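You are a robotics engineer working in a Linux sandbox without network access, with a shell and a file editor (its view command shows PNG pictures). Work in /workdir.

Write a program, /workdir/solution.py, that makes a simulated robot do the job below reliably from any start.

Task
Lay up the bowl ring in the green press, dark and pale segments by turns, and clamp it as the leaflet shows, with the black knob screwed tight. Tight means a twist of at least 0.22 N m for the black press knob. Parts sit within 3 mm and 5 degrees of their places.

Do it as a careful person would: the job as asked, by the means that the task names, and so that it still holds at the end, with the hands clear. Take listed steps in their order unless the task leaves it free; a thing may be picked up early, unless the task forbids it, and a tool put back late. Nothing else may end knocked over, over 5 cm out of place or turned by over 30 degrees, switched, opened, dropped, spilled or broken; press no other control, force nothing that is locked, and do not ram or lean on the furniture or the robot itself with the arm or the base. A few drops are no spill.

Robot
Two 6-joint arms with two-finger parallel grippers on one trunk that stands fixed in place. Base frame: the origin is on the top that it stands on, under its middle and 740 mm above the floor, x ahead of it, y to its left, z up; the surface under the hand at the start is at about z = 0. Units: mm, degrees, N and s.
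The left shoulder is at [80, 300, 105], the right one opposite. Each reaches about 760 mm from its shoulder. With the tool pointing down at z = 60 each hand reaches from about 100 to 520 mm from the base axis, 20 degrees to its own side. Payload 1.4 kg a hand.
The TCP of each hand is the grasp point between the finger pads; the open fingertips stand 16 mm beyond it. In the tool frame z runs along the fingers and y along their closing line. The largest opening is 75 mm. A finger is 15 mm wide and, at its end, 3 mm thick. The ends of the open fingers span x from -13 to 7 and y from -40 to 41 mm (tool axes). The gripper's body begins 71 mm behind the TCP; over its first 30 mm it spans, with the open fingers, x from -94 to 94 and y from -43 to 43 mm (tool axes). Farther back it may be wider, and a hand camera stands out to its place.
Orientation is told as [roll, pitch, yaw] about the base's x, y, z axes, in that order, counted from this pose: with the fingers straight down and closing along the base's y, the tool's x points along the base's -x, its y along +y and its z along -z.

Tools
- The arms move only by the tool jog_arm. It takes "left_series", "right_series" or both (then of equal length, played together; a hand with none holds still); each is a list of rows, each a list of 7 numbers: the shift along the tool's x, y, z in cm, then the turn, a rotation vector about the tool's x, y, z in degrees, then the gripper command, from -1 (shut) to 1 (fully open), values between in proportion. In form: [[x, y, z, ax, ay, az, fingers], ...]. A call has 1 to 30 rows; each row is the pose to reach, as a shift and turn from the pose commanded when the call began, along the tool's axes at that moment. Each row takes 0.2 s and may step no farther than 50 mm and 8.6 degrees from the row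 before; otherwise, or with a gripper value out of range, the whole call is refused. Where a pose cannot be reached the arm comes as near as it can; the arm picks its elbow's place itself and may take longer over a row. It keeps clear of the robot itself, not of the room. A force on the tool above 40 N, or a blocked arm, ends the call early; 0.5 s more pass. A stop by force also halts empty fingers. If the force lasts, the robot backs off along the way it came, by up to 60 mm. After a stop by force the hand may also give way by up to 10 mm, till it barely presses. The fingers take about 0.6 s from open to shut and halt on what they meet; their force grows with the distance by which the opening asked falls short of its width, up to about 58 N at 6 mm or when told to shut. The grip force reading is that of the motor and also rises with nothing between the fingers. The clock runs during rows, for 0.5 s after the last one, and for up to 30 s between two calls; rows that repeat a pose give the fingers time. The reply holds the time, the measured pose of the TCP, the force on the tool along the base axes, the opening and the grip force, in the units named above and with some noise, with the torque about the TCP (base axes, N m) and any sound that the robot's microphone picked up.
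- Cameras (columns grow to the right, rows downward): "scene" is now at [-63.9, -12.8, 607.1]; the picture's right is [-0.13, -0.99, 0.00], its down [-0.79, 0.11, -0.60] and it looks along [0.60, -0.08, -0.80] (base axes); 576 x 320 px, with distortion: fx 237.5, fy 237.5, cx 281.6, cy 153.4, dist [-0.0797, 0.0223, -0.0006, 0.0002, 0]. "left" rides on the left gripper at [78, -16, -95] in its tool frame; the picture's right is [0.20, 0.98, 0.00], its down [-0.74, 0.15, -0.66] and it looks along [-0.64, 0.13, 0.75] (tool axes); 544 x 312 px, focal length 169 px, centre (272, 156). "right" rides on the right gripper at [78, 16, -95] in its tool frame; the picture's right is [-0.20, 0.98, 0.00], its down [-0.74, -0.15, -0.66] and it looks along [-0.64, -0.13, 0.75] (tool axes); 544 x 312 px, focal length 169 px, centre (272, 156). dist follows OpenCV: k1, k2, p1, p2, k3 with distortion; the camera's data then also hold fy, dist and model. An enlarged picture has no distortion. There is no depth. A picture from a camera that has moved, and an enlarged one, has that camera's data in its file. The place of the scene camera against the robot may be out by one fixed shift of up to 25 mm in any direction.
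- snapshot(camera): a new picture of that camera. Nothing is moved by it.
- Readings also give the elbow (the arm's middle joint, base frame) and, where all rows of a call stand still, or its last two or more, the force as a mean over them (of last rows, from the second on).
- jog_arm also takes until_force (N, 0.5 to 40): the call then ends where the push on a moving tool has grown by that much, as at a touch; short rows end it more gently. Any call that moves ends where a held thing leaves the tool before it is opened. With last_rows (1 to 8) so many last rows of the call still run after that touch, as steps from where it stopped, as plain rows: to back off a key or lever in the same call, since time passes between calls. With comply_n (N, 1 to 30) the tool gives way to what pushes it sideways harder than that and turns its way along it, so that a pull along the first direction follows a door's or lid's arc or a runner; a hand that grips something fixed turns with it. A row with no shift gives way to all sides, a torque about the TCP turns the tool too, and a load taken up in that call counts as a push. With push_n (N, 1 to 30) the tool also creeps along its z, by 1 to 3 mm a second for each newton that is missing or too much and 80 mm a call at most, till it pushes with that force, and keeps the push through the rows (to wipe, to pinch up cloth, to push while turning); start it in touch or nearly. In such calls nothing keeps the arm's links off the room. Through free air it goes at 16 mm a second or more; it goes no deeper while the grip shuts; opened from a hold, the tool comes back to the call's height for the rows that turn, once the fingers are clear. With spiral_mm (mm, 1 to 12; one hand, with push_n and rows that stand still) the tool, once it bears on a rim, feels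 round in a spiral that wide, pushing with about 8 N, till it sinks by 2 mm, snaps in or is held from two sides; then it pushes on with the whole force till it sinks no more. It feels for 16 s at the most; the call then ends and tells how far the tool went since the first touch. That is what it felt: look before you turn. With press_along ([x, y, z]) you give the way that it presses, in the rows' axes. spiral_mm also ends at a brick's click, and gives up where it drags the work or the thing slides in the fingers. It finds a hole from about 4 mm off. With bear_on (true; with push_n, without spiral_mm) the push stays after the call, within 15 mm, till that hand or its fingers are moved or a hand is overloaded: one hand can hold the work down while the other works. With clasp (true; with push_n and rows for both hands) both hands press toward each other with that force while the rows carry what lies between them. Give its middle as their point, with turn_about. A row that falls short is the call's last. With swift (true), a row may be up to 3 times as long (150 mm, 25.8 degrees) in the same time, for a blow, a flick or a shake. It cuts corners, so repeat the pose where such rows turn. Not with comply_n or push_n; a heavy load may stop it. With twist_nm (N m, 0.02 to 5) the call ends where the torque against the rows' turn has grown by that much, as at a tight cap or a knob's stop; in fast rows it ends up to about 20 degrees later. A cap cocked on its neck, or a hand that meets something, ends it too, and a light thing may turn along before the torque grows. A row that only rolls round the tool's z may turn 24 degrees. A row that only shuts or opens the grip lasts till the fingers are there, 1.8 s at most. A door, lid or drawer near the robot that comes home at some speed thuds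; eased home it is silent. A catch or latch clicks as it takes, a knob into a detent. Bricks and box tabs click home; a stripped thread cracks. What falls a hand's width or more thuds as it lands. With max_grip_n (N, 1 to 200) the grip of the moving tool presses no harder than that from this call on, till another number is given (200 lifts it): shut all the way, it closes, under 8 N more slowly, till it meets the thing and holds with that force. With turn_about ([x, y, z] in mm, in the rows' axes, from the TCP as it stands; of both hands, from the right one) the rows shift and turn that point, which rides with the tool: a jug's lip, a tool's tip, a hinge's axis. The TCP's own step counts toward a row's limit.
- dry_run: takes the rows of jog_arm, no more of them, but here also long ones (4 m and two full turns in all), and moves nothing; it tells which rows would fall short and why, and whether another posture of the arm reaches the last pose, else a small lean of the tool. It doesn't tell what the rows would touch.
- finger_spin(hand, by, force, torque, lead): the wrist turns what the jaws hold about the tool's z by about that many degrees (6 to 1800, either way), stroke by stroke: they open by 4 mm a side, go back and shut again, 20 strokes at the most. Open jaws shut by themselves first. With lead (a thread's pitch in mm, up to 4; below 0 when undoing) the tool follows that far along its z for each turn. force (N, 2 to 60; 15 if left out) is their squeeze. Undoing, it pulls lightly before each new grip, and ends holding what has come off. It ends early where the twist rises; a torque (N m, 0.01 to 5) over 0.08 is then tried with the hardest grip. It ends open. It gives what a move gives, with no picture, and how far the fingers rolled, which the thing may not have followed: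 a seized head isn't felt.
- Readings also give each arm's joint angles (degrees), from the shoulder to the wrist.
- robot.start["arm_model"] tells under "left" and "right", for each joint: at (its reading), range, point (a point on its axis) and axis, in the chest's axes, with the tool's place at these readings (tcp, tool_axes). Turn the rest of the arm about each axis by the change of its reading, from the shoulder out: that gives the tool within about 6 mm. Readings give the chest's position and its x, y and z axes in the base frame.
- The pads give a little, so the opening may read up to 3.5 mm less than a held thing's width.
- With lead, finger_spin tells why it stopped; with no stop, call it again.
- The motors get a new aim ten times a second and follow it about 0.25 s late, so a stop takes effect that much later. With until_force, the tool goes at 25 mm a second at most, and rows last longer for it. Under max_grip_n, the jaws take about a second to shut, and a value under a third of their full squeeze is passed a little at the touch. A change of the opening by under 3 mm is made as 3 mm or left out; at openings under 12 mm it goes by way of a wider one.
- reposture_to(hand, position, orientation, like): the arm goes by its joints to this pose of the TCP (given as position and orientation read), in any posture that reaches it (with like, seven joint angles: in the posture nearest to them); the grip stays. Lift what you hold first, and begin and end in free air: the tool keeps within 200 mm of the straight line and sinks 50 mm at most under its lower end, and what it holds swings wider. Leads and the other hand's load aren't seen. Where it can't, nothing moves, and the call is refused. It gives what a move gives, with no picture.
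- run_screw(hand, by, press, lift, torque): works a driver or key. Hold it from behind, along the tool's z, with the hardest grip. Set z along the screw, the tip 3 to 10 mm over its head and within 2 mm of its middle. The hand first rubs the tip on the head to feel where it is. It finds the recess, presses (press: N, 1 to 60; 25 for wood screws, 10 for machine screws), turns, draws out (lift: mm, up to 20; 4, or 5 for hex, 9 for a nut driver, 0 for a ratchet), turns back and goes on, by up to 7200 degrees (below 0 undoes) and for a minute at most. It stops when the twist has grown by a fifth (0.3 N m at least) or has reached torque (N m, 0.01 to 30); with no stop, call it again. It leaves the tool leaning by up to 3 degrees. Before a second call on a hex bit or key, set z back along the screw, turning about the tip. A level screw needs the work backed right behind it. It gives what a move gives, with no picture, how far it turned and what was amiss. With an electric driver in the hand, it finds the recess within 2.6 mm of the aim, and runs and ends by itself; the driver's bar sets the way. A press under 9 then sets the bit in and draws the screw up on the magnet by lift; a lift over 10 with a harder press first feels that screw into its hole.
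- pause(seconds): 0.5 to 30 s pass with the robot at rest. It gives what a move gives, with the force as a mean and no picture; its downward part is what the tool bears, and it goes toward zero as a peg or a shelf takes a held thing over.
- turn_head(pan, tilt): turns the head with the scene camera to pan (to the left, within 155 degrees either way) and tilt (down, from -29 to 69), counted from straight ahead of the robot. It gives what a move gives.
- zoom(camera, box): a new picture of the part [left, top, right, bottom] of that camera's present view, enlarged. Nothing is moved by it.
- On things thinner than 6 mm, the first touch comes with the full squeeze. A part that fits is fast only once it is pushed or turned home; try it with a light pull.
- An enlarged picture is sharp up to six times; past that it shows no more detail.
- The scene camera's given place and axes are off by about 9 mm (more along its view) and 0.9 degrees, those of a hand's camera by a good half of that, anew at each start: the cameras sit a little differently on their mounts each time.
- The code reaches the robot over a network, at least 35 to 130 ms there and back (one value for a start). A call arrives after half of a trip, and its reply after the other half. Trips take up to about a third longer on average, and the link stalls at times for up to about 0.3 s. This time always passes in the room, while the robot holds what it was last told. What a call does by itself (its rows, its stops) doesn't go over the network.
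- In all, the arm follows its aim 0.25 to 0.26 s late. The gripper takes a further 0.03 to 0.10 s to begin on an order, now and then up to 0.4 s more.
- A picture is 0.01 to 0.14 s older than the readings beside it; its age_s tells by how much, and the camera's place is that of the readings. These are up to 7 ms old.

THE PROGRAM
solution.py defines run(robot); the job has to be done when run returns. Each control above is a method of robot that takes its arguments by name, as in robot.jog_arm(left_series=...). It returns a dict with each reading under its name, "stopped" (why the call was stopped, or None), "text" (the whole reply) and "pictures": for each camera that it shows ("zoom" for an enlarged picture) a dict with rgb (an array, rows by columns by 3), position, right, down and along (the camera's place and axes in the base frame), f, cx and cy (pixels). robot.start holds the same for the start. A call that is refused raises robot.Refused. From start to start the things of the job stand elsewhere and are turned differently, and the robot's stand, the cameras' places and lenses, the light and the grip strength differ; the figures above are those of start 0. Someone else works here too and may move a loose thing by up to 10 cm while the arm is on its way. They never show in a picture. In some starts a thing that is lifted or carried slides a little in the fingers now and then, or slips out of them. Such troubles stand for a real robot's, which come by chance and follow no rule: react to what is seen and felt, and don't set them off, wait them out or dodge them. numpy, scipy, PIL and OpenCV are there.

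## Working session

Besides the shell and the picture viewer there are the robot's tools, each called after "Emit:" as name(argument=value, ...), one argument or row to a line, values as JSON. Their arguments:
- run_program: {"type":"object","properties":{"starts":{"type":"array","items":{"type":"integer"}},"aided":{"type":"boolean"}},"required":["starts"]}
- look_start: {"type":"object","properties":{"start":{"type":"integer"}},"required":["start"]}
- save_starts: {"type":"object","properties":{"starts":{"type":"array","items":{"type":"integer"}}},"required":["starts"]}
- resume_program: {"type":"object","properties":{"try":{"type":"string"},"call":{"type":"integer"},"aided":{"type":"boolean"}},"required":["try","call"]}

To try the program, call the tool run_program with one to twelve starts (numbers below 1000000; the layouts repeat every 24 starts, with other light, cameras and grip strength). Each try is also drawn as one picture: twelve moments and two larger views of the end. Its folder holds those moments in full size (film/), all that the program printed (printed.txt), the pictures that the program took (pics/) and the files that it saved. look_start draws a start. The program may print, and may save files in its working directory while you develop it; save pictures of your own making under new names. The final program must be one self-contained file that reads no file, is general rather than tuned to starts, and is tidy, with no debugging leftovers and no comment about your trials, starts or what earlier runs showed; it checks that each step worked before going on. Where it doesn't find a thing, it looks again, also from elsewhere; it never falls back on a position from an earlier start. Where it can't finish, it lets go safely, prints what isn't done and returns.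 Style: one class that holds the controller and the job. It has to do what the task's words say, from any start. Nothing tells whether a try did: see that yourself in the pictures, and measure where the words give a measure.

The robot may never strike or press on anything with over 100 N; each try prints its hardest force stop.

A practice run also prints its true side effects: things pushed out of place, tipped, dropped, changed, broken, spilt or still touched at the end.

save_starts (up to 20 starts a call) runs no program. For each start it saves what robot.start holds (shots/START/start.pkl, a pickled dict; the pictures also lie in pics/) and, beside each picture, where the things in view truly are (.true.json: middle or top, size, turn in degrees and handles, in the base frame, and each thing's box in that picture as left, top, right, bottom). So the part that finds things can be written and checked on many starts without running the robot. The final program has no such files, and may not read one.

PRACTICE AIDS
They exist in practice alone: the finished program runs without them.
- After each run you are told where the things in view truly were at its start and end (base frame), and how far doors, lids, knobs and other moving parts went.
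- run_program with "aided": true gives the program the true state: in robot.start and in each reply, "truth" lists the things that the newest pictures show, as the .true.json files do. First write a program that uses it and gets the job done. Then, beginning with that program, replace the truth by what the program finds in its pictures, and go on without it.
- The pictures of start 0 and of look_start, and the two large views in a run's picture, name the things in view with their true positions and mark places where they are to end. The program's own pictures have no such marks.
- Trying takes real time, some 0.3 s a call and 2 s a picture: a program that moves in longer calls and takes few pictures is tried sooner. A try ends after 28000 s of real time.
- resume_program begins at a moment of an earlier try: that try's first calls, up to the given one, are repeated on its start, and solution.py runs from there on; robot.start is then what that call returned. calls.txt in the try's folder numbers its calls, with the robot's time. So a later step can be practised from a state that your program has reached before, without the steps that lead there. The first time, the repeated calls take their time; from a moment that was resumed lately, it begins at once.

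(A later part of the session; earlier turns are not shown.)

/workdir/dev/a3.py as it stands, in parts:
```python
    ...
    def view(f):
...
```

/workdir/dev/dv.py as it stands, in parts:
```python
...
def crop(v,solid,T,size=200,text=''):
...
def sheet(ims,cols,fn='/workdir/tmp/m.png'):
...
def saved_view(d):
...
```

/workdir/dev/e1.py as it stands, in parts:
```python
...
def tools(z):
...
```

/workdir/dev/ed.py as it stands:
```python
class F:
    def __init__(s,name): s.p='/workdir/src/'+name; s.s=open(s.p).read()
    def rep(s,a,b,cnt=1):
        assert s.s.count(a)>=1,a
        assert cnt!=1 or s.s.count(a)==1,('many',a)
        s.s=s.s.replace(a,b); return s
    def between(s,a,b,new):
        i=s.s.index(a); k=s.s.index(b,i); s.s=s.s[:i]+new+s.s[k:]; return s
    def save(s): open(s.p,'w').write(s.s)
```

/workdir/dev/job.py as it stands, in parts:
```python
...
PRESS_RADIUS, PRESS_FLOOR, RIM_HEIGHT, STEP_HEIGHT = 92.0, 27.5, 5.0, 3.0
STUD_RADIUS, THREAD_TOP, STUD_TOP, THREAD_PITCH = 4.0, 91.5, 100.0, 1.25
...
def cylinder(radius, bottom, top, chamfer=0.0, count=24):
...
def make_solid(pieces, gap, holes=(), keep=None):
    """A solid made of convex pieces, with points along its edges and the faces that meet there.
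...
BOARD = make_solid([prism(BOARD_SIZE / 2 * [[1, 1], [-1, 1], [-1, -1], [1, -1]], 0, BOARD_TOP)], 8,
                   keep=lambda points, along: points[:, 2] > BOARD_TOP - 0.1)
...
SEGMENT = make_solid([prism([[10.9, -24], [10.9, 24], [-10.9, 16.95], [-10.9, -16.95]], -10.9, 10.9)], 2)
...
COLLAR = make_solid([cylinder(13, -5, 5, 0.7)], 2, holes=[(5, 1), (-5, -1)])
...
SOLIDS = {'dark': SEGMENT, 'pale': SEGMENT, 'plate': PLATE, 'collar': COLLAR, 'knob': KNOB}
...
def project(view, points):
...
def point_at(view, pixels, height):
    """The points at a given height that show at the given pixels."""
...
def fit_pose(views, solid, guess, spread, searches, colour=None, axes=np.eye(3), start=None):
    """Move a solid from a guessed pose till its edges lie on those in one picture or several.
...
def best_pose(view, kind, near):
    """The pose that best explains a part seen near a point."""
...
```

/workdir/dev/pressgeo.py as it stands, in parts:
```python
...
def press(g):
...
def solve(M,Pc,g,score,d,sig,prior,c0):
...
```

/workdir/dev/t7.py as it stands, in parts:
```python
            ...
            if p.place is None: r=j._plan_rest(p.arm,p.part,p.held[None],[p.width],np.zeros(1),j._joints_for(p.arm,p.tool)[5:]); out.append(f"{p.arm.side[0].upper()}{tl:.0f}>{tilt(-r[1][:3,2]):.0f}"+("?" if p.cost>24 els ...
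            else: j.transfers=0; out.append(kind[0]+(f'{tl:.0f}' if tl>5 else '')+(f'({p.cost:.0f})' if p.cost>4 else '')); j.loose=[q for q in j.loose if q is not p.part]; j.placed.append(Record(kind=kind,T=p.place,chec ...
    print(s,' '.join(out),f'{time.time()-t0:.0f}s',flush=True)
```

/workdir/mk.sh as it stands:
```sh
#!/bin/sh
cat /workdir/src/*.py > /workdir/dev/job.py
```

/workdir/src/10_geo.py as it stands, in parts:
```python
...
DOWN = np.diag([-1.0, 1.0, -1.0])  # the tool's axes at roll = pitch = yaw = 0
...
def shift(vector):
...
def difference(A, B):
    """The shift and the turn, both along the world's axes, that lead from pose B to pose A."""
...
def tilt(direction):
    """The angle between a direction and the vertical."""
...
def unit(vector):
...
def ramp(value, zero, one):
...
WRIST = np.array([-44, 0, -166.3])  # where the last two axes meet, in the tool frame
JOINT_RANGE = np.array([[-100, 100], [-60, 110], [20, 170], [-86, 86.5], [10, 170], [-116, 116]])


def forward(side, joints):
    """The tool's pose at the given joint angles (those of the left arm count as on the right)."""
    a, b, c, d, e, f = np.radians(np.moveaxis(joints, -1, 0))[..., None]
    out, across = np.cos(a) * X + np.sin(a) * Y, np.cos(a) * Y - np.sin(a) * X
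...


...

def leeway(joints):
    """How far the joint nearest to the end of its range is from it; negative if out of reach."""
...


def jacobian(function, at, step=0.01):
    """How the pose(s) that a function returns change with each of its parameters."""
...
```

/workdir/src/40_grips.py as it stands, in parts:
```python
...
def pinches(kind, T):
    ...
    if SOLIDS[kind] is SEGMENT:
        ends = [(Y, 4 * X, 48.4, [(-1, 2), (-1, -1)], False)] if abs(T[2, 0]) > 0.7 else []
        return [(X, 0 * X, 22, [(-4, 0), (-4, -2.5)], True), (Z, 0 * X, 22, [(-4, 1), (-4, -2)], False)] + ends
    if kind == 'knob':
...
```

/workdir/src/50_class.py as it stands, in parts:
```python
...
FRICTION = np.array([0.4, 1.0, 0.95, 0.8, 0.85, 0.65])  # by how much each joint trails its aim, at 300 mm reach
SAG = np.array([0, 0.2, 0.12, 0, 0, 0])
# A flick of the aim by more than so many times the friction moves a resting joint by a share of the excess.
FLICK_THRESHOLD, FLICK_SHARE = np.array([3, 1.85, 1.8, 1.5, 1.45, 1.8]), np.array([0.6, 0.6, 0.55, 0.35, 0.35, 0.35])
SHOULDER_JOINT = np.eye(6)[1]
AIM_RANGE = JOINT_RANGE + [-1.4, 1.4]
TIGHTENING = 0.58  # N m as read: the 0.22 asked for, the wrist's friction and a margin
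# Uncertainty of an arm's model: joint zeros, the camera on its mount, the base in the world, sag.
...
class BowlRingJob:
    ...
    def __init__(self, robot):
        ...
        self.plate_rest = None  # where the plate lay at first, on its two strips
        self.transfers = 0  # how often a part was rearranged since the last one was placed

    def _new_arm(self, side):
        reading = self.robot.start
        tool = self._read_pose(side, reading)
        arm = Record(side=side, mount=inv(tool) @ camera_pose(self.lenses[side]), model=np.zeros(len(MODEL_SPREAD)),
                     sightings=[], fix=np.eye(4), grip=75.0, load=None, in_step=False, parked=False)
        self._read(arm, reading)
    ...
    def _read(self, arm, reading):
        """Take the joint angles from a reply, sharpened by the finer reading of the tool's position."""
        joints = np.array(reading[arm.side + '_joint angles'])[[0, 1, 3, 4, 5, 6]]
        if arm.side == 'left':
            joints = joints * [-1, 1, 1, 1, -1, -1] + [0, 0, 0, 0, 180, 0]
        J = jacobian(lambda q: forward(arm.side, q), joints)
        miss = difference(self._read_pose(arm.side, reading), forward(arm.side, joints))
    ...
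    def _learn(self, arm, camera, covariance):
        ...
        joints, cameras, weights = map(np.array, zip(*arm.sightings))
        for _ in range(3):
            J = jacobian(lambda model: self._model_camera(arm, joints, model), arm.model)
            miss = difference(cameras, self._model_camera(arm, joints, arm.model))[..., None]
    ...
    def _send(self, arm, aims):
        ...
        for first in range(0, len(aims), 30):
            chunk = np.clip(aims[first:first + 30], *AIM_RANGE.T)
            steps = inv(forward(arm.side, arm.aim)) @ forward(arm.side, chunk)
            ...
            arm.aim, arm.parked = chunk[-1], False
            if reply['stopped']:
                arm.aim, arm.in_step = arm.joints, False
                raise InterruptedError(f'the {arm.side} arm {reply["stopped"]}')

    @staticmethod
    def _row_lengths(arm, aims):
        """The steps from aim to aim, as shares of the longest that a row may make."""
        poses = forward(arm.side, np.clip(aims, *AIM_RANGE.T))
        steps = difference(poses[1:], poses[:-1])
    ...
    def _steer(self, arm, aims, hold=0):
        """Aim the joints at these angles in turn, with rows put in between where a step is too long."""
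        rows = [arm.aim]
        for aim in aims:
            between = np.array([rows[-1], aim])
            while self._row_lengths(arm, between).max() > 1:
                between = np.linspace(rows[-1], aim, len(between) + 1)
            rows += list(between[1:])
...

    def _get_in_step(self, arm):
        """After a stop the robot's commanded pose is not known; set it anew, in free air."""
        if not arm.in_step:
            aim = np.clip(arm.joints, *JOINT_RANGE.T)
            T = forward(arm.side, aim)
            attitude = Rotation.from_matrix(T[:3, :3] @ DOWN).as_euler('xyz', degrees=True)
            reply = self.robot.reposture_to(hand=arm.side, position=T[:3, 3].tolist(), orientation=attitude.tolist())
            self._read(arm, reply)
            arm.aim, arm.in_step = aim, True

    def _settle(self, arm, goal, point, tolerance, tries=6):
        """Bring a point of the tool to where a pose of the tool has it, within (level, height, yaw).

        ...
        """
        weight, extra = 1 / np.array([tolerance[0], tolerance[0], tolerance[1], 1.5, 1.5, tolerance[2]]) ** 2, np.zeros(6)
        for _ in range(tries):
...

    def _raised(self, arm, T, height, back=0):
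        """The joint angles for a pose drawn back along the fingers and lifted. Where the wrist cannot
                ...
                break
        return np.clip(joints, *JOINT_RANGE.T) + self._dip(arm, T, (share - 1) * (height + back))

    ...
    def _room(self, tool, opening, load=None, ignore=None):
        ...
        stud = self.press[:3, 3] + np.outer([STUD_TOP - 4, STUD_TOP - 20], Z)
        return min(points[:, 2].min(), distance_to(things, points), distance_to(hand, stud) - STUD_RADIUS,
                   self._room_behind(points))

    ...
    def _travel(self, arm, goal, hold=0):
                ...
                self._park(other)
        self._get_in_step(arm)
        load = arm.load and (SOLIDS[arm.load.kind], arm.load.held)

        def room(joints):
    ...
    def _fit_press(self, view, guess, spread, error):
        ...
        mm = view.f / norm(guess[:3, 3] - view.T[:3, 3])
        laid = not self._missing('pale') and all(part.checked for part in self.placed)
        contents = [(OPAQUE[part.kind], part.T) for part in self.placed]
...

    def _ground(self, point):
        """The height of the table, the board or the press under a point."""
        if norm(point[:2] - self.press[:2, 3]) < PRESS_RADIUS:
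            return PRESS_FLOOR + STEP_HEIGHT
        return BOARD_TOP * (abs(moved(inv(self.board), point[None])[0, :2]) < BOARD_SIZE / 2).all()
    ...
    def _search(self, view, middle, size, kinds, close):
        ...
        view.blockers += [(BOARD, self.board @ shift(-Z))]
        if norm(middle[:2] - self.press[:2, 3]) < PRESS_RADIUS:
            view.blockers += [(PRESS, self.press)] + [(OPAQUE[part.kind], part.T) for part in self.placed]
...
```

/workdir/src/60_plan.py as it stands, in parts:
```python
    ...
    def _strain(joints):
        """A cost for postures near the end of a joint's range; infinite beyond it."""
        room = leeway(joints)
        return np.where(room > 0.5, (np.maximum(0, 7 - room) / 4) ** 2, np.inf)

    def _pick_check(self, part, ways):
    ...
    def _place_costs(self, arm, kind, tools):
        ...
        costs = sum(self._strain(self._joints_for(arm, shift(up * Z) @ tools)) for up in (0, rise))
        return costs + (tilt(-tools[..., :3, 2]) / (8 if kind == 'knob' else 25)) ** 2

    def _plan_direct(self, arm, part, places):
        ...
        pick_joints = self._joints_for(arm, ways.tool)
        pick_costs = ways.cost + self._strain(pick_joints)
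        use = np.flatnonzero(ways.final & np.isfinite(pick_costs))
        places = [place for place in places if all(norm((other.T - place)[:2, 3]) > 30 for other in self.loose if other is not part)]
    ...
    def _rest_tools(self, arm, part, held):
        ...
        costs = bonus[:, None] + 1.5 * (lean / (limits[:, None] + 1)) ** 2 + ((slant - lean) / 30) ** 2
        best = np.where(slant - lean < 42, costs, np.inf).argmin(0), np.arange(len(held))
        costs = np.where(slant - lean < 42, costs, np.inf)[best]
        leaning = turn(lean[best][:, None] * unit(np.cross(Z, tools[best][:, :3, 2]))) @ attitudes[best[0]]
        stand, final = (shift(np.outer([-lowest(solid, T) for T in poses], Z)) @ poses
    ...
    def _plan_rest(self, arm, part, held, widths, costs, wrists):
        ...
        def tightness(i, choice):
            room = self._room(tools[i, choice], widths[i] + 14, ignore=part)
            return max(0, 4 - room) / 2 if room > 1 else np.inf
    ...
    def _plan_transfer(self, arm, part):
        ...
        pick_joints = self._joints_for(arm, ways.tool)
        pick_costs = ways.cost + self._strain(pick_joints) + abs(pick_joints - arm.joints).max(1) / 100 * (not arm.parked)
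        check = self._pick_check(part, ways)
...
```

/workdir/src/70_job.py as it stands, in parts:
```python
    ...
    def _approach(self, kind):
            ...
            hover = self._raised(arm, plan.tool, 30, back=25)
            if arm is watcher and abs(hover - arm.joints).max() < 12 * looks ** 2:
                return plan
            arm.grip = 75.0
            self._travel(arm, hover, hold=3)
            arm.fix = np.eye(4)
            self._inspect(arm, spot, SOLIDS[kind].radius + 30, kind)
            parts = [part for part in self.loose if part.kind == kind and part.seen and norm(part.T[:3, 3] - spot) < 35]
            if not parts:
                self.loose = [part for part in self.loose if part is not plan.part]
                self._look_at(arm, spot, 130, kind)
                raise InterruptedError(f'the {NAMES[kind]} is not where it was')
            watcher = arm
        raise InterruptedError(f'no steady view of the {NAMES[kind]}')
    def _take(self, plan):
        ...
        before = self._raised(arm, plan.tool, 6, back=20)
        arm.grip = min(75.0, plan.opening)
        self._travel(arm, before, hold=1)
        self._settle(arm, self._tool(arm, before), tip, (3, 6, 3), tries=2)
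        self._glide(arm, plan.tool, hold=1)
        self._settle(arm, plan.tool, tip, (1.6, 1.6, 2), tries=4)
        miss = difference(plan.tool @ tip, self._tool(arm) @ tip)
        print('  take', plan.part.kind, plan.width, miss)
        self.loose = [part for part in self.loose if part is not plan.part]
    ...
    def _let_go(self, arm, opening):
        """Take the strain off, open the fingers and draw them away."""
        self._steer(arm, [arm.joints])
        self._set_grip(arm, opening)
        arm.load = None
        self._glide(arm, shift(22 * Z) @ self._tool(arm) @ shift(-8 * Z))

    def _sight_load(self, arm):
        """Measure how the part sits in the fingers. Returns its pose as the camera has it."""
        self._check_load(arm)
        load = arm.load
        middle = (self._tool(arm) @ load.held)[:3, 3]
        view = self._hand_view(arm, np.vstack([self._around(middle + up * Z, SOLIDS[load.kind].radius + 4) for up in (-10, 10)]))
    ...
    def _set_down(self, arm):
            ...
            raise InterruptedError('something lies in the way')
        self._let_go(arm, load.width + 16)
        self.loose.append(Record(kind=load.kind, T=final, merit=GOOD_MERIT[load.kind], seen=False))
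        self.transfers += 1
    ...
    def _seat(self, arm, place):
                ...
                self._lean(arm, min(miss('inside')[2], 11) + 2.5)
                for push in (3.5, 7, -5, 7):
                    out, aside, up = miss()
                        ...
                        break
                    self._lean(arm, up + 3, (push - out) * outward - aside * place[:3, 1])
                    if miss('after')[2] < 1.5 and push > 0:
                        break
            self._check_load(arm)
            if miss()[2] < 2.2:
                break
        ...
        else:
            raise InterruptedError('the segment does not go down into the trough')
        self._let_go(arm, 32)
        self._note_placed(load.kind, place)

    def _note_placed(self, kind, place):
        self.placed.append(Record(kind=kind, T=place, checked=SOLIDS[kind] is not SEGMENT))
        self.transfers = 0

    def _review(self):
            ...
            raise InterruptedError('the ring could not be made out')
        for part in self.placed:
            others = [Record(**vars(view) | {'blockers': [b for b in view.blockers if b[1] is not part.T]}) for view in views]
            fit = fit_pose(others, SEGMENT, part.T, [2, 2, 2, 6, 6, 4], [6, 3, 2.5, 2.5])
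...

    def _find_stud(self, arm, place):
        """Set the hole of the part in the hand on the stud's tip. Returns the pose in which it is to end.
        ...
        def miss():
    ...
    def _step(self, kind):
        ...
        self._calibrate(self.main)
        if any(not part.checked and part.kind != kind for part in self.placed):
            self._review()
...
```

```bash
cd /workdir/dev; export OMP_NUM_THREADS=1; cp -r ../src ../tmp/src_019; python - <<'E'
from ed import F
f=F('10_geo.py')
f.rep("JOINT_RANGE = np.array([[-100, 100], [-60, 110], [20, 170], [-86, 86.5], [10, 170], [-116, 116]])",
"JOINT_RANGE = np.array([[-88, 88], [-60, 110], [34, 170], [-86, 86.5], [10, 170], [-116, 116]])\nMAST_RADIUS = 60.0")
f.between("def leeway(joints):","def jacobian(", '''def fold_room(joints):
    """How much further the elbow can fold before the hand meets the arm."""
    return 149 + 6 * ramp(abs(joints[..., 5]), 40, 85) - joints[..., 2] - 0.3 * joints[..., 3]


def leeway(joints):
    """How far the joint nearest to the end of its range is from it; negative if out of reach."""
    return np.minimum(np.minimum(joints - JOINT_RANGE[:, 0], JOINT_RANGE[:, 1] - joints).min(-1), fold_room(joints))


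def in_range(joints, beyond=0.0):
    """The nearest joint angles that lie no more than so far beyond their ranges."""
    joints = np.clip(joints, JOINT_RANGE[:, 0] - beyond, JOINT_RANGE[:, 1] + beyond)
    joints[..., 2] += np.minimum(fold_room(joints) + beyond, 0)
    return joints


''').save()

f=F('40_grips.py')
f.rep("if abs(T[2, 0]) > 0.7 else []","if T[2, 0] > 0.7 else []  # else it slips out")
f.rep("(Z, 0 * X, 22, [(-4, 1), (-4, -2)], False)]","(Z, 0 * X, 22, [(-4, 1), (-4, -2), (-4, -4)], False)]")
f.rep("AIM_RANGE = JOINT_RANGE + [-1.4, 1.4]\n","AIM_BEYOND = 1.4  # how far past the end of its range a joint may be aimed\n")
f.rep("SAG = np.array([0, 0.2, 0.12, 0, 0, 0])\n","SAG = np.array([0, 0.2, 0.12, 0, 0, 0])\nPLATE_SAG = np.array([0, 0.12, 0.12, 1, 1, 1])  # for each mm that a degree of the joint lowers the plate\n")
f.save()

f=F('50_class.py')
f.rep("        self.transfers = 0  # how often a part was rearranged since the last one was placed\n",
"        self.transfers = 0  # how often a part was rearranged since the last one was placed\n        self.tried = []  # the grips tried since then\n        self.ring_checked = True  # whether the segments in the press were seen to sit well\n")
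f.rep("sightings=[], fix=np.eye(4), grip=75.0, load=None, in_step=False, parked=False)","sightings=[], fix=np.eye(4), grip=75.0, load=None, in_step=False, parked=False,\n                     stiction=np.zeros((2, 6)))")
f.rep("chunk = np.clip(aims[first:first + 30], *AIM_RANGE.T)","chunk = in_range(aims[first:first + 30], AIM_BEYOND)")
f.rep('''            if reply['stopped']:
                arm.aim, arm.in_step = arm.joints, False
                raise InterruptedError(f'the {arm.side} arm {reply["stopped"]}')
''','''            if reply['stopped'] or 'out of reach' in reply['text']:
                arm.aim, arm.in_step = arm.joints, False
                raise InterruptedError(f'the {arm.side} arm {reply["stopped"] or "fell short"}')
''')
f.rep("poses = forward(arm.side, np.clip(aims, *AIM_RANGE.T))","poses = forward(arm.side, in_range(aims, AIM_BEYOND))")
f.rep('''        rows = [arm.aim]
        for aim in aims:
''','''        rows = [arm.aim]
        if arm.load and arm.load.kind == 'plate':  # the other parts weigh next to nothing
            aims = aims + PLATE_SAG * jacobian(lambda q: forward(arm.side, q) @ arm.load.held, np.array(aims))[:, 2]
        for aim in aims:
''')
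f.between("    def _get_in_step(self, arm):","    def _settle(",'''    def _get_in_step(self, arm):
        """After a stop the robot's commanded pose is not known well; set it anew, in free air."""
        if not arm.in_step:
            aim = in_range(arm.joints, -1)
            T = forward(arm.side, aim)
            attitude = Rotation.from_matrix(T[:3, :3] @ DOWN).as_euler('xyz', degrees=True)
            with suppress(self.robot.Refused):
                self._read(arm, self.robot.reposture_to(hand=arm.side, position=T[:3, 3].tolist(), orientation=attitude.tolist(),
                                                        like=np.insert(mirrored(arm.side, aim), 2, 0).tolist()))
                arm.aim, arm.in_step = aim, True

''')
f.rep('''        joints = np.array(reading[arm.side + '_joint angles'])[[0, 1, 3, 4, 5, 6]]
        if arm.side == 'left':
            joints = joints * [-1, 1, 1, 1, -1, -1] + [0, 0, 0, 0, 180, 0]
''','''        joints = mirrored(arm.side, np.delete(reading[arm.side + '_joint angles'], 2))
''')
f.between("        weight, extra = 1 /","    def _raised(",'''        weight = 1 / np.array([tolerance[0], tolerance[0], tolerance[1], 1.5, 1.5, tolerance[2]]) ** 2
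        for _ in range(tries):
            before, error = arm.joints, difference(goal @ point, self._tool(arm) @ point)
            if (np.array([norm(error[:2]), abs(error[2]), abs(error[5])]) < tolerance).all() and norm(error[3:5]) < 1.8:
                return True
            J = jacobian(lambda q: self._tool(arm, q) @ point, before)
            step = solve(J.T * weight @ J + 0.05 * np.eye(6), J.T * weight @ error)
            if abs(step).max() > 1.6:
                self._follow(arm, [before + step], hold=1)
                continue
            if abs(step[[0, 2]]).max() < 0.7:  # the wrist moves more finely than the base and the elbow
                step = solve(J.T * weight @ J + np.diag([1e4, 4, 1e4, 0.3, 0.3, 0.3]), J.T * weight @ error)
            ways = (step > 0).astype(int), np.arange(6)
            threshold = FLICK_THRESHOLD * self._friction(arm, before) + arm.stiction[ways]
            flick = np.where(abs(step) > 0.05, np.sign(step) * threshold + step / FLICK_SHARE - SAG, 0)
            flick /= max(1, 1.05 * self._row_lengths(arm, [before, before + flick])[0])
            self._steer(arm, [before, before + flick, before])
            lack = (step - (arm.joints - before)) * np.sign(step) * (abs(step) > 0.1)
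            arm.stiction[ways] += 0.5 * (lack > 0.75 * abs(step)) - 0.3 * (lack < -0.15 - 0.5 * abs(step))
            arm.stiction = arm.stiction.clip(-0.6, 2.5)
        return False

''')
f.rep("return np.clip(joints, *JOINT_RANGE.T) + self._dip","return in_range(joints) + self._dip")
f.rep('''        return min(points[:, 2].min(), distance_to(things, points), distance_to(hand, stud) - STUD_RADIUS,
                   self._room_behind(points))''','''        return min(points[:, 2].min(), distance_to(things, points), distance_to(hand, stud) - STUD_RADIUS,
                   self._room_behind(points), norm(points[:, :2], axis=1).min() - MAST_RADIUS)''')
f.rep('''        self._get_in_step(arm)
        load = arm.load and''','''        self._get_in_step(arm)
        arm.stiction[:] = 0
        load = arm.load and''')
f.rep("laid = not self._missing('pale') and all(part.checked for part in self.placed)","laid = self.ring_checked and not self._missing('pale') and not self._missing('dark')")
f.save()

f=F('10_geo.py')
f.rep('''def forward(side, joints):
    """The tool's pose at the given joint angles (those of the left arm count as on the right)."""
''','''def mirrored(side, joints):
    """The left arm's joint angles are counted here as on the right arm; this converts either way."""
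    return joints * [-1, 1, 1, 1, -1, -1] + [0, 0, 0, 0, 180, 0] if side == 'left' else joints


def forward(side, joints):
    """The tool's pose at the given joint angles."""
''').save()

f=F('60_plan.py')
f.rep('''        """A cost for postures near the end of a joint's range; infinite beyond it."""
        room = leeway(joints)
        return np.where(room > 0.5, (np.maximum(0, 7 - room) / 4) ** 2, np.inf)
''','''        """A cost for postures near the end of a joint's range, infinite beyond it, and for a stretched arm."""
        room = leeway(joints)
        return np.where(room > 0.5, (np.maximum(0, 7 - room) / 4) ** 2 + (np.maximum(0, 52 - joints[..., 2]) / 7) ** 2, np.inf)

    def _pick_costs(self, ways, joints):
        """What each grip costs at its joint angles. One like an earlier try is dearer."""
        costs = ways.cost + self._strain(joints)
        for tool in self.tried:
            costs = costs + 5 * np.exp(-((difference(ways.tool, tool) / 14) ** 2).sum(1))
        return costs
''')
f.rep("pick_costs = ways.cost + self._strain(pick_joints)\n","pick_costs = self._pick_costs(ways, pick_joints)\n")
f.rep("pick_costs = ways.cost + self._strain(pick_joints) + abs","pick_costs = self._pick_costs(ways, pick_joints) + abs")
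f.rep('''        best = np.where(slant - lean < 42, costs, np.inf).argmin(0), np.arange(len(held))
        costs = np.where(slant - lean < 42, costs, np.inf)[best]
''','''        costs[slant - lean > 62] = np.inf
        best = costs.argmin(0), np.arange(len(held))
        costs = costs[best]
''')
f.rep("room = self._room(tools[i, choice], widths[i] + 14, ignore=part)","room = self._room(tools[i, choice], widths[i] + 7, ignore=part)")
f.rep("(8 if kind == 'knob' else 25)) ** 2","{'knob': 8, 'plate': 17}.get(kind, 25)) ** 2")
f.save()

f=F('70_job.py')
f.rep('''            if arm is watcher and abs(hover - arm.joints).max() < 12 * looks ** 2:
                return plan
            arm.grip = 75.0
            self._travel(arm, hover, hold=3)
            arm.fix = np.eye(4)
''','''            if arm is watcher and abs(hover - arm.joints).max() < 12 * looks ** 2:
                return plan
            arm.grip = 75.0
            self._travel(arm, hover, hold=3)
            if plan.part.seen and self._in_press(spot):  # measured against the press already
                self._sight_press(arm, self._press_view(arm))
                return plan
            arm.fix = np.eye(4)
''')
f.rep('''                self.loose = [part for part in self.loose if part is not plan.part]
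                self._look_at(arm, spot, 130, kind)
''','''                self.loose = [part for part in self.loose if part is not plan.part]
                self.tried.append(plan.tool)
                self._look_at(arm, spot, 130, kind)
''')
f.rep('''        arm.grip = min(75.0, plan.opening)
        self._travel(arm, before, hold=1)
        self._settle(arm, self._tool(arm, before), tip, (3, 6, 3), tries=2)
        self._glide(arm, plan.tool, hold=1)
        self._settle(arm, plan.tool, tip, (1.6, 1.6, 2), tries=4)
''','''        arm.grip = min(75.0, plan.opening)
        self.tried.append(plan.tool)
        self._travel(arm, before, hold=1)
        self._settle(arm, self._tool(arm, before), tip, (3, 6, 3), tries=3)
        self._glide(arm, plan.tool, hold=1)
        self._settle(arm, plan.tool, tip, (1.6, 1.6, 2), tries=6)
''')
f.rep('''        self._steer(arm, [arm.joints])
        self._set_grip(arm, opening)
        arm.load = None
        self._glide(arm, shift(22 * Z) @ self._tool(arm) @ shift(-8 * Z))
''','''        arm.load = None
        self._steer(arm, [arm.joints])
        self._set_grip(arm, opening)
        tool = self._tool(arm)
        if tilt(-tool[:3, 2]) > 35:  # one finger may lie under the part
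            self._glide(arm, tool @ shift(-20 * Z))
        self._glide(arm, shift(22 * Z) @ self._tool(arm) @ shift(-8 * Z))
''')
f.rep("        self._let_go(arm, load.width + 16)\n        self.loose.append(","        self._let_go(arm, load.width + (8 if tilt(-tool[:3, 2]) > 35 else 16))\n        self.loose.append(")
f.rep('''        for _ in range(3):
            self._travel(arm, self._raised(arm, shift(18 * between''','''        for allowed in (1.4, 1.4, 2.2):
            self._travel(arm, self._raised(arm, shift(18 * between''')
f.rep("for push in (3.5, 7, -5, 7):","for push in (4, 9, 14, -6, 14):")
f.rep("self._lean(arm, up + 3, (push - out)","self._lean(arm, up + 2, (push - out)")
f.rep("if miss('after')[2] < 1.5 and push > 0:","if miss('after')[2] < 1.4 and push > 0:")
f.rep("if miss()[2] < 2.2:","if miss()[2] < allowed:")
f.rep('''        else:
            raise InterruptedError('the segment does not go down into the trough')
        self._let_go(arm, 32)
        self._note_placed(load.kind, place)
''','''        else:
            self.ring_checked = False
            raise InterruptedError('the segment does not go down into the trough')
        self._let_go(arm, 32)
        self._note_placed(load.kind, place)
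        self.ring_checked = bool(self._missing(load.kind))
''')
f.rep('''        self.placed.append(Record(kind=kind, T=place, checked=SOLIDS[kind] is not SEGMENT))
        self.transfers = 0
''','''        self.placed.append(Record(kind=kind, T=place))
        self.transfers, self.tried = 0, []
''')
f.between("        for part in self.placed:\n            others =","    def _find_stud",'''        seated = []
        for part in self.placed:
            others = [Record(**vars(view) | {'blockers': [b for b in view.blockers if b[1] is not part.T]}) for view in views]
            fit = fit_pose(others, SEGMENT, part.T, [2, 2, 2, 6, 6, 4], [6, 3, 2.5, 2.5])
            error = difference(fit.T, part.T)
            print('  review', part.kind, round(fit.support, 2), fit.count, error[:3] @ part.T[:3, :3], error[3:] @ part.T[:3, :3])
            if fit.support > 0.6 and norm(error[:2]) < 2.8 and error[2] < 1.3 and norm(error[3:]) < 3.5:
                seated.append(part)
            else:
                print('  FLAGGED')
                self.loose.append(Record(kind=part.kind, T=fit.T, merit=2, seen=fit.support > 0.6))
        self.placed, self.ring_checked = seated, True

''')
f.rep("        if any(not part.checked and part.kind != kind for part in self.placed):","        if not self.ring_checked:")
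f.save()
f=F('50_class.py')
f.rep('''    def _ground(self, point):
        """The height of the table, the board or the press under a point."""
        if norm(point[:2] - self.press[:2, 3]) < PRESS_RADIUS:
''','''    def _in_press(self, point):
        return norm(point[:2] - self.press[:2, 3]) < PRESS_RADIUS

    def _ground(self, point):
        """The height of the table, the board or the press under a point."""
        if self._in_press(point):
''')
f.rep("        if norm(middle[:2] - self.press[:2, 3]) < PRESS_RADIUS:","        if self._in_press(middle):")
f.save()
E
sed -i 's/,checked=True))/))/' t7.py; ../mk.sh; (python t7.py 0 0 1 2 3 4 5 6 7 8 9 10 11 > ../tmp/a.txt &  python t7.py 0 12 13 14 15 16 17 18 19 20 21 22 23 > ../tmp/b.txt; wait); cat ../tmp/a.txt ../tmp/b.txt
```

```text
0 d d d d33(9) p p p p p10 p c k 1s
1 d d d d18 p p p p7 p21(10) p c k 1s
2 d d d14 d10 L21>39 d p p21 p26 p18 L13>21 p p32 L38>29 c R0>0 k 5s
3 d d d d12 d26(8) p p p p p10 p c21 k 1s
4 d d d d L14>14 d p p p p p11 p c14 k 1s
5 d d7 d7 L21>39 d L32>28 d p p p p14 L32>32 p p32 c26(10) R0>0 k 5s
6 d d d d d14 p p p26 L32>32 p L21>39 p p32 c R0>0 k 4s
7 d d d7 d10 d30(4) p p p p R25>21 p p c25 k 2s
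8 d d7 d d11 L23>39 d p p p L25>21 p L28>33 p p32 c R18>24 k 3s
9 d d d14 d18 L4>4 d p p p14 R39>29 p p c k 1s
10 d d d d11 L21>39 d p p p p p28 p32 L33>38 c R42>28 k 4s
11 d d d d25 L21>39 d p p p p14 L40>29 p p c14 k 2s
12 d d17 d18 L26>36 d p p p7 p10 R11>11? R25>36 p p c k 4s
13 d d14 d35(5) R32>32 d R33>32 d p p p p p p c k 4s
14 d d d7 d7 d20 p p p p p12 p32 c7 R0>0 k 1s
15 d d d7 d7 L21>39 d p p p R15>12 p L28>33 p p32 c35(5) R0>0 k 3s
16 d d d19 d20 L28>33 d p p p p20 R32>6 p p32 c21 k11 1s
17 d d d d d p p p14 L9>22 p L35>31 p p32 c14 R0>0 k 2s
18 d d d d L7>7 d p p p p25 L39>29 p p32 c25 k11 2s
19 d d d7 d29(10) R28>33 d p p p p p18 p c14 k 2s
20 d d d d d28 p p p7 R12>24 p R21>39 p p c14 k 3s
21 d d d L7>16 d p p p p7 p p c25 k 1s
22 d d d25 d p p p p R0>0 p p32 c18 R7>8 k 2s
23 d d d7 d d5 p p p p17 R25>6 p p32 c14 R0>0 k 2sTraceback (most recent call last):
  File "<stdin>", line 27, in <module>
  File "/workdir/dev/ed.py", line 4, in rep
    assert s.s.count(a)>=1,a
           ^^^^^^^^^^^^^^^
AssertionError: AIM_RANGE = JOINT_RANGE + [-1.4, 1.4]
```

```bash
cd /tmp/bash_jobs.*; ls -t | head -3; d=$(ls -t | sed -n 2p); ls -la $d; grep -l "fold_room" */* 2>/dev/null | head
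```

```text
535003ff410a
total 12
drwx------ 3 agent agent 4096 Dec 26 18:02 .
drwxrwxrwt 4 root  root  4096 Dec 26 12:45 ..
drwx------ 2 agent agent 4096 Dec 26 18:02 535003ff410a
```

```bash
cd /workdir/dev; export OMP_NUM_THREADS=1; cat > ../tmp/edit1.py <<'E'
import sys; sys.path.insert(0,'/workdir/dev')
from ed import F
g=F('40_grips.py')
g.rep("if abs(T[2, 0]) > 0.7 else []","if T[2, 0] > 0.7 else []  # else it slips out")
g.rep("(Z, 0 * X, 22, [(-4, 1), (-4, -2)], False)]","(Z, 0 * X, 22, [(-4, 1), (-4, -2), (-4, -4)], False)]")

f=c=F('50_class.py')
f.rep("AIM_RANGE = JOINT_RANGE + [-1.4, 1.4]\n","AIM_BEYOND = 1.4  # how far past the end of its range a joint may be aimed\n")
f.rep("SAG = np.array([0, 0.2, 0.12, 0, 0, 0])\n","SAG = np.array([0, 0.2, 0.12, 0, 0, 0])\nPLATE_SAG = np.array([0, 0.12, 0.12, 1, 1, 1])  # for each mm that a degree of the joint lowers the plate\n")
f.rep("        self.transfers = 0  # how often a part was rearranged since the last one was placed\n",
"        self.transfers = 0  # how often a part was rearranged since the last one was placed\n        self.tried = []  # the grips tried since then\n        self.ring_checked = True  # whether the segments in the press were seen to sit well\n")
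f.rep("sightings=[], fix=np.eye(4), grip=75.0, load=None, in_step=False, parked=False)","sightings=[], fix=np.eye(4), grip=75.0, load=None, in_step=False, parked=False,\n                     stiction=np.zeros((2, 6)))")
f.rep("chunk = np.clip(aims[first:first + 30], *AIM_RANGE.T)","chunk = in_range(aims[first:first + 30], AIM_BEYOND)")
f.rep('''            if reply['stopped']:
                arm.aim, arm.in_step = arm.joints, False
                raise InterruptedError(f'the {arm.side} arm {reply["stopped"]}')
''','''            if reply['stopped'] or 'out of reach' in reply['text']:
                arm.aim, arm.in_step = arm.joints, False
                raise InterruptedError(f'the {arm.side} arm {reply["stopped"] or "fell short"}')
''')
f.rep("poses = forward(arm.side, np.clip(aims, *AIM_RANGE.T))","poses = forward(arm.side, in_range(aims, AIM_BEYOND))")
f.rep('''        rows = [arm.aim]
        for aim in aims:
''','''        rows = [arm.aim]
        if arm.load and arm.load.kind == 'plate':  # the other parts weigh next to nothing
            aims = aims + PLATE_SAG * jacobian(lambda q: forward(arm.side, q) @ arm.load.held, np.array(aims))[:, 2]
        for aim in aims:
''')
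f.between("    def _get_in_step(self, arm):","    def _settle(",'''    def _get_in_step(self, arm):
        """After a stop the robot's commanded pose is not known well; set it anew, in free air."""
        if not arm.in_step:
            aim = in_range(arm.joints, -1)
            T = forward(arm.side, aim)
            attitude = Rotation.from_matrix(T[:3, :3] @ DOWN).as_euler('xyz', degrees=True)
            with suppress(self.robot.Refused):
                self._read(arm, self.robot.reposture_to(hand=arm.side, position=T[:3, 3].tolist(), orientation=attitude.tolist(),
                                                        like=np.insert(mirrored(arm.side, aim), 2, 0).tolist()))
                arm.aim, arm.in_step = aim, True

''')
f.rep('''        joints = np.array(reading[arm.side + '_joint angles'])[[0, 1, 3, 4, 5, 6]]
        if arm.side == 'left':
            joints = joints * [-1, 1, 1, 1, -1, -1] + [0, 0, 0, 0, 180, 0]
''','''        joints = mirrored(arm.side, np.delete(reading[arm.side + '_joint angles'], 2))
''')
f.between("        weight, extra = 1 /","    def _raised(",'''        weight = 1 / np.array([tolerance[0], tolerance[0], tolerance[1], 1.5, 1.5, tolerance[2]]) ** 2
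        for _ in range(tries):
            before, error = arm.joints, difference(goal @ point, self._tool(arm) @ point)
            if (np.array([norm(error[:2]), abs(error[2]), abs(error[5])]) < tolerance).all() and norm(error[3:5]) < 1.8:
                return True
            J = jacobian(lambda q: self._tool(arm, q) @ point, before)
            step = solve(J.T * weight @ J + 0.05 * np.eye(6), J.T * weight @ error)
            if abs(step).max() > 1.6:
                self._follow(arm, [before + step], hold=1)
                continue
            if abs(step[[0, 2]]).max() < 0.7:  # the wrist moves more finely than the base and the elbow
                step = solve(J.T * weight @ J + np.diag([1e4, 4, 1e4, 0.3, 0.3, 0.3]), J.T * weight @ error)
            ways = (step > 0).astype(int), np.arange(6)
            threshold = FLICK_THRESHOLD * self._friction(arm, before) + arm.stiction[ways]
            flick = np.where(abs(step) > 0.05, np.sign(step) * threshold + step / FLICK_SHARE - SAG, 0)
            flick /= max(1, 1.05 * self._row_lengths(arm, [before, before + flick])[0])
            self._steer(arm, [before, before + flick, before])
            lack = (step - (arm.joints - before)) * np.sign(step) * (abs(step) > 0.1)
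            arm.stiction[ways] += 0.5 * (lack > 0.75 * abs(step)) - 0.3 * (lack < -0.15 - 0.5 * abs(step))
            arm.stiction = arm.stiction.clip(-0.6, 2.5)
        return False

''')
f.rep("return np.clip(joints, *JOINT_RANGE.T) + self._dip","return in_range(joints) + self._dip")
f.rep('''        return min(points[:, 2].min(), distance_to(things, points), distance_to(hand, stud) - STUD_RADIUS,
                   self._room_behind(points))''','''        return min(points[:, 2].min(), distance_to(things, points), distance_to(hand, stud) - STUD_RADIUS,
                   self._room_behind(points), norm(points[:, :2], axis=1).min() - MAST_RADIUS)''')
f.rep('''        self._get_in_step(arm)
        load = arm.load and''','''        self._get_in_step(arm)
        arm.stiction[:] = 0
        load = arm.load and''')
f.rep("laid = not self._missing('pale') and all(part.checked for part in self.placed)","laid = self.ring_checked and not self._missing('pale') and not self._missing('dark')")
f.rep('''    def _ground(self, point):
        """The height of the table, the board or the press under a point."""
        if norm(point[:2] - self.press[:2, 3]) < PRESS_RADIUS:
''','''    def _in_press(self, point):
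        return norm(point[:2] - self.press[:2, 3]) < PRESS_RADIUS

    def _ground(self, point):
        """The height of the table, the board or the press under a point."""
        if self._in_press(point):
''')
f.rep("        if norm(middle[:2] - self.press[:2, 3]) < PRESS_RADIUS:","        if self._in_press(middle):")

f=geo=F('10_geo.py')
f.rep('''def forward(side, joints):
    """The tool's pose at the given joint angles (those of the left arm count as on the right)."""
''','''def mirrored(side, joints):
    """The left arm's joint angles are counted here as on the right arm; this converts either way."""
    return joints * [-1, 1, 1, 1, -1, -1] + [0, 0, 0, 0, 180, 0] if side == 'left' else joints


def forward(side, joints):
    """The tool's pose at the given joint angles."""
''')

f=pl=F('60_plan.py')
f.rep('''        """A cost for postures near the end of a joint's range; infinite beyond it."""
        room = leeway(joints)
        return np.where(room > 0.5, (np.maximum(0, 7 - room) / 4) ** 2, np.inf)
''','''        """A cost for postures near the end of a joint's range, infinite beyond it, and for a stretched arm."""
        room = leeway(joints)
        return np.where(room > 0.5, (np.maximum(0, 7 - room) / 4) ** 2 + (np.maximum(0, 52 - joints[..., 2]) / 7) ** 2, np.inf)

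    def _pick_costs(self, ways, joints):
        """What each grip costs at its joint angles. One like an earlier try is dearer."""
        costs = ways.cost + self._strain(joints)
        for tool in self.tried:
            costs = costs + 5 * np.exp(-((difference(ways.tool, tool) / 14) ** 2).sum(1))
        return costs
''')
f.rep("pick_costs = ways.cost + self._strain(pick_joints)\n","pick_costs = self._pick_costs(ways, pick_joints)\n")
f.rep("pick_costs = ways.cost + self._strain(pick_joints) + abs","pick_costs = self._pick_costs(ways, pick_joints) + abs")
f.rep('''        best = np.where(slant - lean < 42, costs, np.inf).argmin(0), np.arange(len(held))
        costs = np.where(slant - lean < 42, costs, np.inf)[best]
''','''        costs[slant - lean > 62] = np.inf
        best = costs.argmin(0), np.arange(len(held))
        costs = costs[best]
''')
f.rep("room = self._room(tools[i, choice], widths[i] + 14, ignore=part)","room = self._room(tools[i, choice], widths[i] + 7, ignore=part)")
f.rep("(8 if kind == 'knob' else 25)) ** 2","{'knob': 8, 'plate': 17}.get(kind, 25)) ** 2")

f=F('70_job.py')
f.rep('''            self._travel(arm, hover, hold=3)
            arm.fix = np.eye(4)
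''','''            self._travel(arm, hover, hold=3)
            if plan.part.seen and self._in_press(spot):  # measured against the press already
                self._sight_press(arm, self._press_view(arm))
                return plan
            arm.fix = np.eye(4)
''')
f.rep('''                self.loose = [part for part in self.loose if part is not plan.part]
                self._look_at(arm, spot, 130, kind)
''','''                self.loose = [part for part in self.loose if part is not plan.part]
                self.tried.append(plan.tool)
                self._look_at(arm, spot, 130, kind)
''')
f.rep('''        arm.grip = min(75.0, plan.opening)
        self._travel(arm, before, hold=1)
        self._settle(arm, self._tool(arm, before), tip, (3, 6, 3), tries=2)
        self._glide(arm, plan.tool, hold=1)
        self._settle(arm, plan.tool, tip, (1.6, 1.6, 2), tries=4)
''','''        arm.grip = min(75.0, plan.opening)
        self.tried.append(plan.tool)
        self._travel(arm, before, hold=1)
        self._settle(arm, self._tool(arm, before), tip, (3, 6, 3), tries=3)
        self._glide(arm, plan.tool, hold=1)
        self._settle(arm, plan.tool, tip, (1.6, 1.6, 2), tries=6)
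''')
f.rep('''        self._steer(arm, [arm.joints])
        self._set_grip(arm, opening)
        arm.load = None
        self._glide(arm, shift(22 * Z) @ self._tool(arm) @ shift(-8 * Z))
''','''        arm.load = None
        self._steer(arm, [arm.joints])
        self._set_grip(arm, opening)
        tool = self._tool(arm)
        if tilt(-tool[:3, 2]) > 35:  # one finger may lie under the part
            self._glide(arm, tool @ shift(-20 * Z))
        self._glide(arm, shift(22 * Z) @ self._tool(arm) @ shift(-8 * Z))
''')
f.rep("        self._let_go(arm, load.width + 16)\n        self.loose.append(","        self._let_go(arm, load.width + (8 if tilt(-tool[:3, 2]) > 35 else 16))\n        self.loose.append(")
f.rep('''        for _ in range(3):
            self._travel(arm, self._raised(arm, shift(18 * between''','''        for allowed in (1.4, 1.4, 2.2):
            self._travel(arm, self._raised(arm, shift(18 * between''')
f.rep("for push in (3.5, 7, -5, 7):","for push in (4, 9, 14, -6, 14):")
f.rep("self._lean(arm, up + 3, (push - out)","self._lean(arm, up + 2, (push - out)")
f.rep("if miss('after')[2] < 1.5 and push > 0:","if miss('after')[2] < 1.4 and push > 0:")
f.rep("if miss()[2] < 2.2:","if miss()[2] < allowed:")
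f.rep('''        else:
            raise InterruptedError('the segment does not go down into the trough')
        self._let_go(arm, 32)
        self._note_placed(load.kind, place)
''','''        else:
            self.ring_checked = False
            raise InterruptedError('the segment does not go down into the trough')
        self._let_go(arm, 32)
        self._note_placed(load.kind, place)
        self.ring_checked = bool(self._missing(load.kind))
''')
f.rep('''        self.placed.append(Record(kind=kind, T=place, checked=SOLIDS[kind] is not SEGMENT))
        self.transfers = 0
''','''        self.placed.append(Record(kind=kind, T=place))
        self.transfers, self.tried = 0, []
''')
f.between("        for part in self.placed:\n            others =","    def _find_stud",'''        seated = []
        for part in self.placed:
            others = [Record(**vars(view) | {'blockers': [b for b in view.blockers if b[1] is not part.T]}) for view in views]
            fit = fit_pose(others, SEGMENT, part.T, [2, 2, 2, 6, 6, 4], [6, 3, 2.5, 2.5])
            error = difference(fit.T, part.T)
            print('  review', part.kind, round(fit.support, 2), fit.count, error[:3] @ part.T[:3, :3], error[3:] @ part.T[:3, :3])
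            if fit.support > 0.6 and norm(error[:2]) < 2.8 and error[2] < 1.3 and norm(error[3:]) < 3.5:
                seated.append(part)
            else:
                print('  FLAGGED')
                self.loose.append(Record(kind=part.kind, T=fit.T, merit=2, seen=fit.support > 0.6))
        self.placed, self.ring_checked = seated, True

''')
f.rep("        if any(not part.checked and part.kind != kind for part in self.placed):","        if not self.ring_checked:")
for x in (g,c,geo,pl,f): x.save()
E
python ../tmp/edit1.py && ../mk.sh && { (python t7.py 0 0 1 2 3 4 5 6 7 8 9 10 11 > ../tmp/a.txt &  python t7.py 0 12 13 14 15 16 17 18 19 20 21 22 23 > ../tmp/b.txt; wait); cat ../tmp/a.txt ../tmp/b.txt; }
```

```text
0 d d d L18>18 d p p p p p10 p c k 1s
1 d d d d21 p p p p11 p21(10) p c k 1s
2 d d d14 d10 L28>60 d p p21 p26 p21 L13>21 p p32(6) L39>28 c R0>0 k 5s
3 d d d d12 d31(9) p p p p p10 p c25 k 1s
4 d d d d L18>18 d p p p p p14 p c21 k 1s
5 d d11 d11 L21>39 d L32>28 d p p p p14 L32>32 p p32(6) L42>27 c R0>0 k 6s
6 d d d d7 d18 p p p26(4) L11>60 p L18>60 p p32(6) c R0>0 k 4s
7 d d d11 d10 d30(5) p p p p L0>0 p p c25 k 2s
8 d d7 d11 d11 L11>60 d p p p L28>22 p L28>33 p p32(6) c7 R18>24 k 4s
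9 d d d14 d18 L7>7 d p p p18 R39>29 p p c k 1s
10 d d d d11 L20>60 d p p p p p28 p32(6) L33>38? c R42>28 k 5s
11 d d d d28 R11>60 d p p p p18 L40>29 p p c21 k 3s
12 d d17 d21 R18>60 d p p7 p7 p14(4) R32>60 p p c k 4s
13 d d14 d33(6) R21>60 d R7>60 d p p p p p7 p c11 k 3s
14 d d d11 d11 d20 p p p p p11 p32(6) c11 R0>0 k 1s
15 d d d11 d7 L25>60 d p p p R15>12 p L28>33 p p32(6) c35(5) R0>0 k 3s
16 d d d19 d20 L28>33 d p p p p20 R32>6 p p32(6) c25 k11 2s
17 d d d d d p p p11 p30(7) L35>31 p p32(6) c25 R0>0 k 3s
18 d d7 d7 d L7>7 d p p p p28 L18>43 p p32(6) c25 k12 2s
19 d d d11 R35>25 d R28>33 d p p p p p11 p c21 k 2s
20 d d d d d28 p p p10 R12>24 p R21>39 p p c21 k 3s
21 d d7 d L4>19 d p p p p R11>11 p p c28 k 1s
22 d d7 d25 d p p p p R0>0 p p32(6) c25 R7>8 k 2s
23 d d d7 d11 d5 p p p p17 R25>6 p p32(6) c18 R0>0 k 2s
```

```bash
cd /workdir/dev; export OMP_NUM_THREADS=1; python - <<'E'
from ed import F
F('60_plan.py').rep("{'knob': 8, 'plate': 17}.get(kind, 25)) ** 2","(8 if kind == 'knob' else 25)) ** 2").save()
E
../mk.sh; cat > t21.py <<'E'
from dv import *
import glob
ims=[]
variants={'old':COLLAR,
 'outer':make_solid([cylinder(13,-5,5,0.7)],2,holes=[(5,1),(-5,-1)],keep=lambda p,a:abs(norm(p[:,:2],axis=1)-12.3)>0.3),
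 'plain':make_solid([cylinder(12.8,-4.8,4.8)],2,holes=[(5,1),(-5,-1)])}
for v_ in variants.values(): v_.guesses=COLLAR.guesses
for fn in sorted(glob.glob('/workdir/tmp/views_019*.pkl')):
  for d in pickle.load(open(fn,'rb')):
    for k,T,mer in d['new']:
        if k=='collar':
            tr=[t for t in d['truth'] if t['name']=='brass collar']
            out=[]
            for name,s in variants.items():
                SOLIDS['collar']=s; v=saved_view(d); v.blockers+=[(BOARD,d['board']@shift(-Z))]
                near=point_at(v,project(v,T[None,:3,3]),tr[0]['centre'][2] if tr else 19)[0]
                f=best_pose(v,'collar',near); out.append(f"{name} z{f.T[2,3]:5.1f} t{tilt(abs(f.T[:3,2])):3.0f} m{f.merit:.2f}")
            print(fn[-12:-4],d['i'],'true z',tr and tr[0]['centre'][2],tr and tr[0]['tilt'],f'was {T[2,3]:.1f} d{norm(T[:3,3]-v.T[:3,3]):.0f} slant {tilt(unit(v.T[:3,3]-T[:3,3])):.0f} |',' | '.join(out))
E
python t21.py
```

```text
9_start0 380 true z 19.0 0 was 20.1 d173 slant 24 | old z 20.4 t  1 m1.78 | outer z 18.6 t  0 m1.83 | plain z 19.4 t  1 m1.81
_start12 347 true z 19.0 0 was 19.6 d173 slant 26 | old z 19.0 t  0 m1.84 | outer z 17.2 t  1 m1.99 | plain z 18.5 t  1 m1.97
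_start22 803 true z 19.0 0 was 33.1 d184 slant 20 | old z 33.1 t  2 m1.87 | outer z 31.3 t  0 m1.92 | plain z 32.6 t  0 m1.91
_start22 815 true z 19.0 0 was 21.0 d246 slant 14 | old z 20.7 t  2 m1.92 | outer z 15.2 t  0 m1.91 | plain z 19.2 t  2 m1.96
_start22 817 true z 19.0 0 was 25.2 d181 slant 15 | old z 24.6 t  2 m1.85 | outer z 22.7 t  0 m1.90 | plain z 24.4 t  0 m1.91
_start22 830 true z 19.0 0 was 22.3 d236 slant 16 | old z 21.9 t  2 m1.91 | outer z 19.0 t  1 m1.93 | plain z 20.0 t  2 m1.94
_start22 832 true z 19.0 0 was 36.2 d174 slant 15 | old z 36.2 t  2 m1.84 | outer z 34.2 t  0 m1.90 | plain z 35.8 t  0 m1.90
_start22 845 true z 19.0 0 was 21.6 d248 slant 14 | old z 20.7 t 13 m1.87 | outer z 15.8 t  0 m1.93 | plain z 19.0 t 10 m1.91
_start22 847 true z 19.0 0 was 19.1 d184 slant 28 | old z 18.7 t  1 m1.81 | outer z 12.9 t  6 m1.86 | plain z 14.1 t  3 m1.90
_start22 850 true z 19.0 0 was 20.3 d178 slant 18 | old z 20.1 t  0 m1.81 | outer z 14.2 t  0 m1.81 | plain z 15.4 t  1 m1.88
```

```bash
cd /workdir/dev; export OMP_NUM_THREADS=1; cat > t22.py <<'E'
from dv import *
ims=[]
for d in pickle.load(open('/workdir/tmp/views_019_start22.pkl','rb')):
    for k,T,mer in d['new']:
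        if k=='collar' and d['i'] in (803,815,832,850):
            v=saved_view(d); ims.append(crop(v,COLLAR,T,300,f"{d['i']} z{T[2,3]:.0f}"))
            T2=T.copy(); T2[:3,3]=point_at(v,project(v,T[None,:3,3]),19)[0]; ims.append(crop(v,COLLAR,T2,300,'ground'))
            print(d['i'],T[:3,3],T2[:3,3],[t['centre'] for t in d['truth'] if 'collar' in t['name']],v.T[:3,3],v.f,v.size)
sheet(ims,4)
E
python t22.py
```

```text
803 [612.05 255.59  33.12] [609.46 260.09  19.  ] [[606.0, 271.0, 19.0]] [643.68 200.59 205.62] 531.9 [544 312]
815 [601.6  254.96  20.98] [601.98 255.25  19.  ] [[606.0, 271.0, 19.0]] [555.2  219.96 260.04] 245.4 [544 312]
832 [613.2  253.8   36.24] [611.28 258.02  19.  ] [[606.0, 271.0, 19.0]] [631.93 212.67 204.25] 497.4 [544 312]
850 [605.18 252.18  20.29] [605.13 251.76  19.  ] [[606.0, 271.0, 19.0]] [611.08 306.96 189.44] 471.9 [544 312]
```

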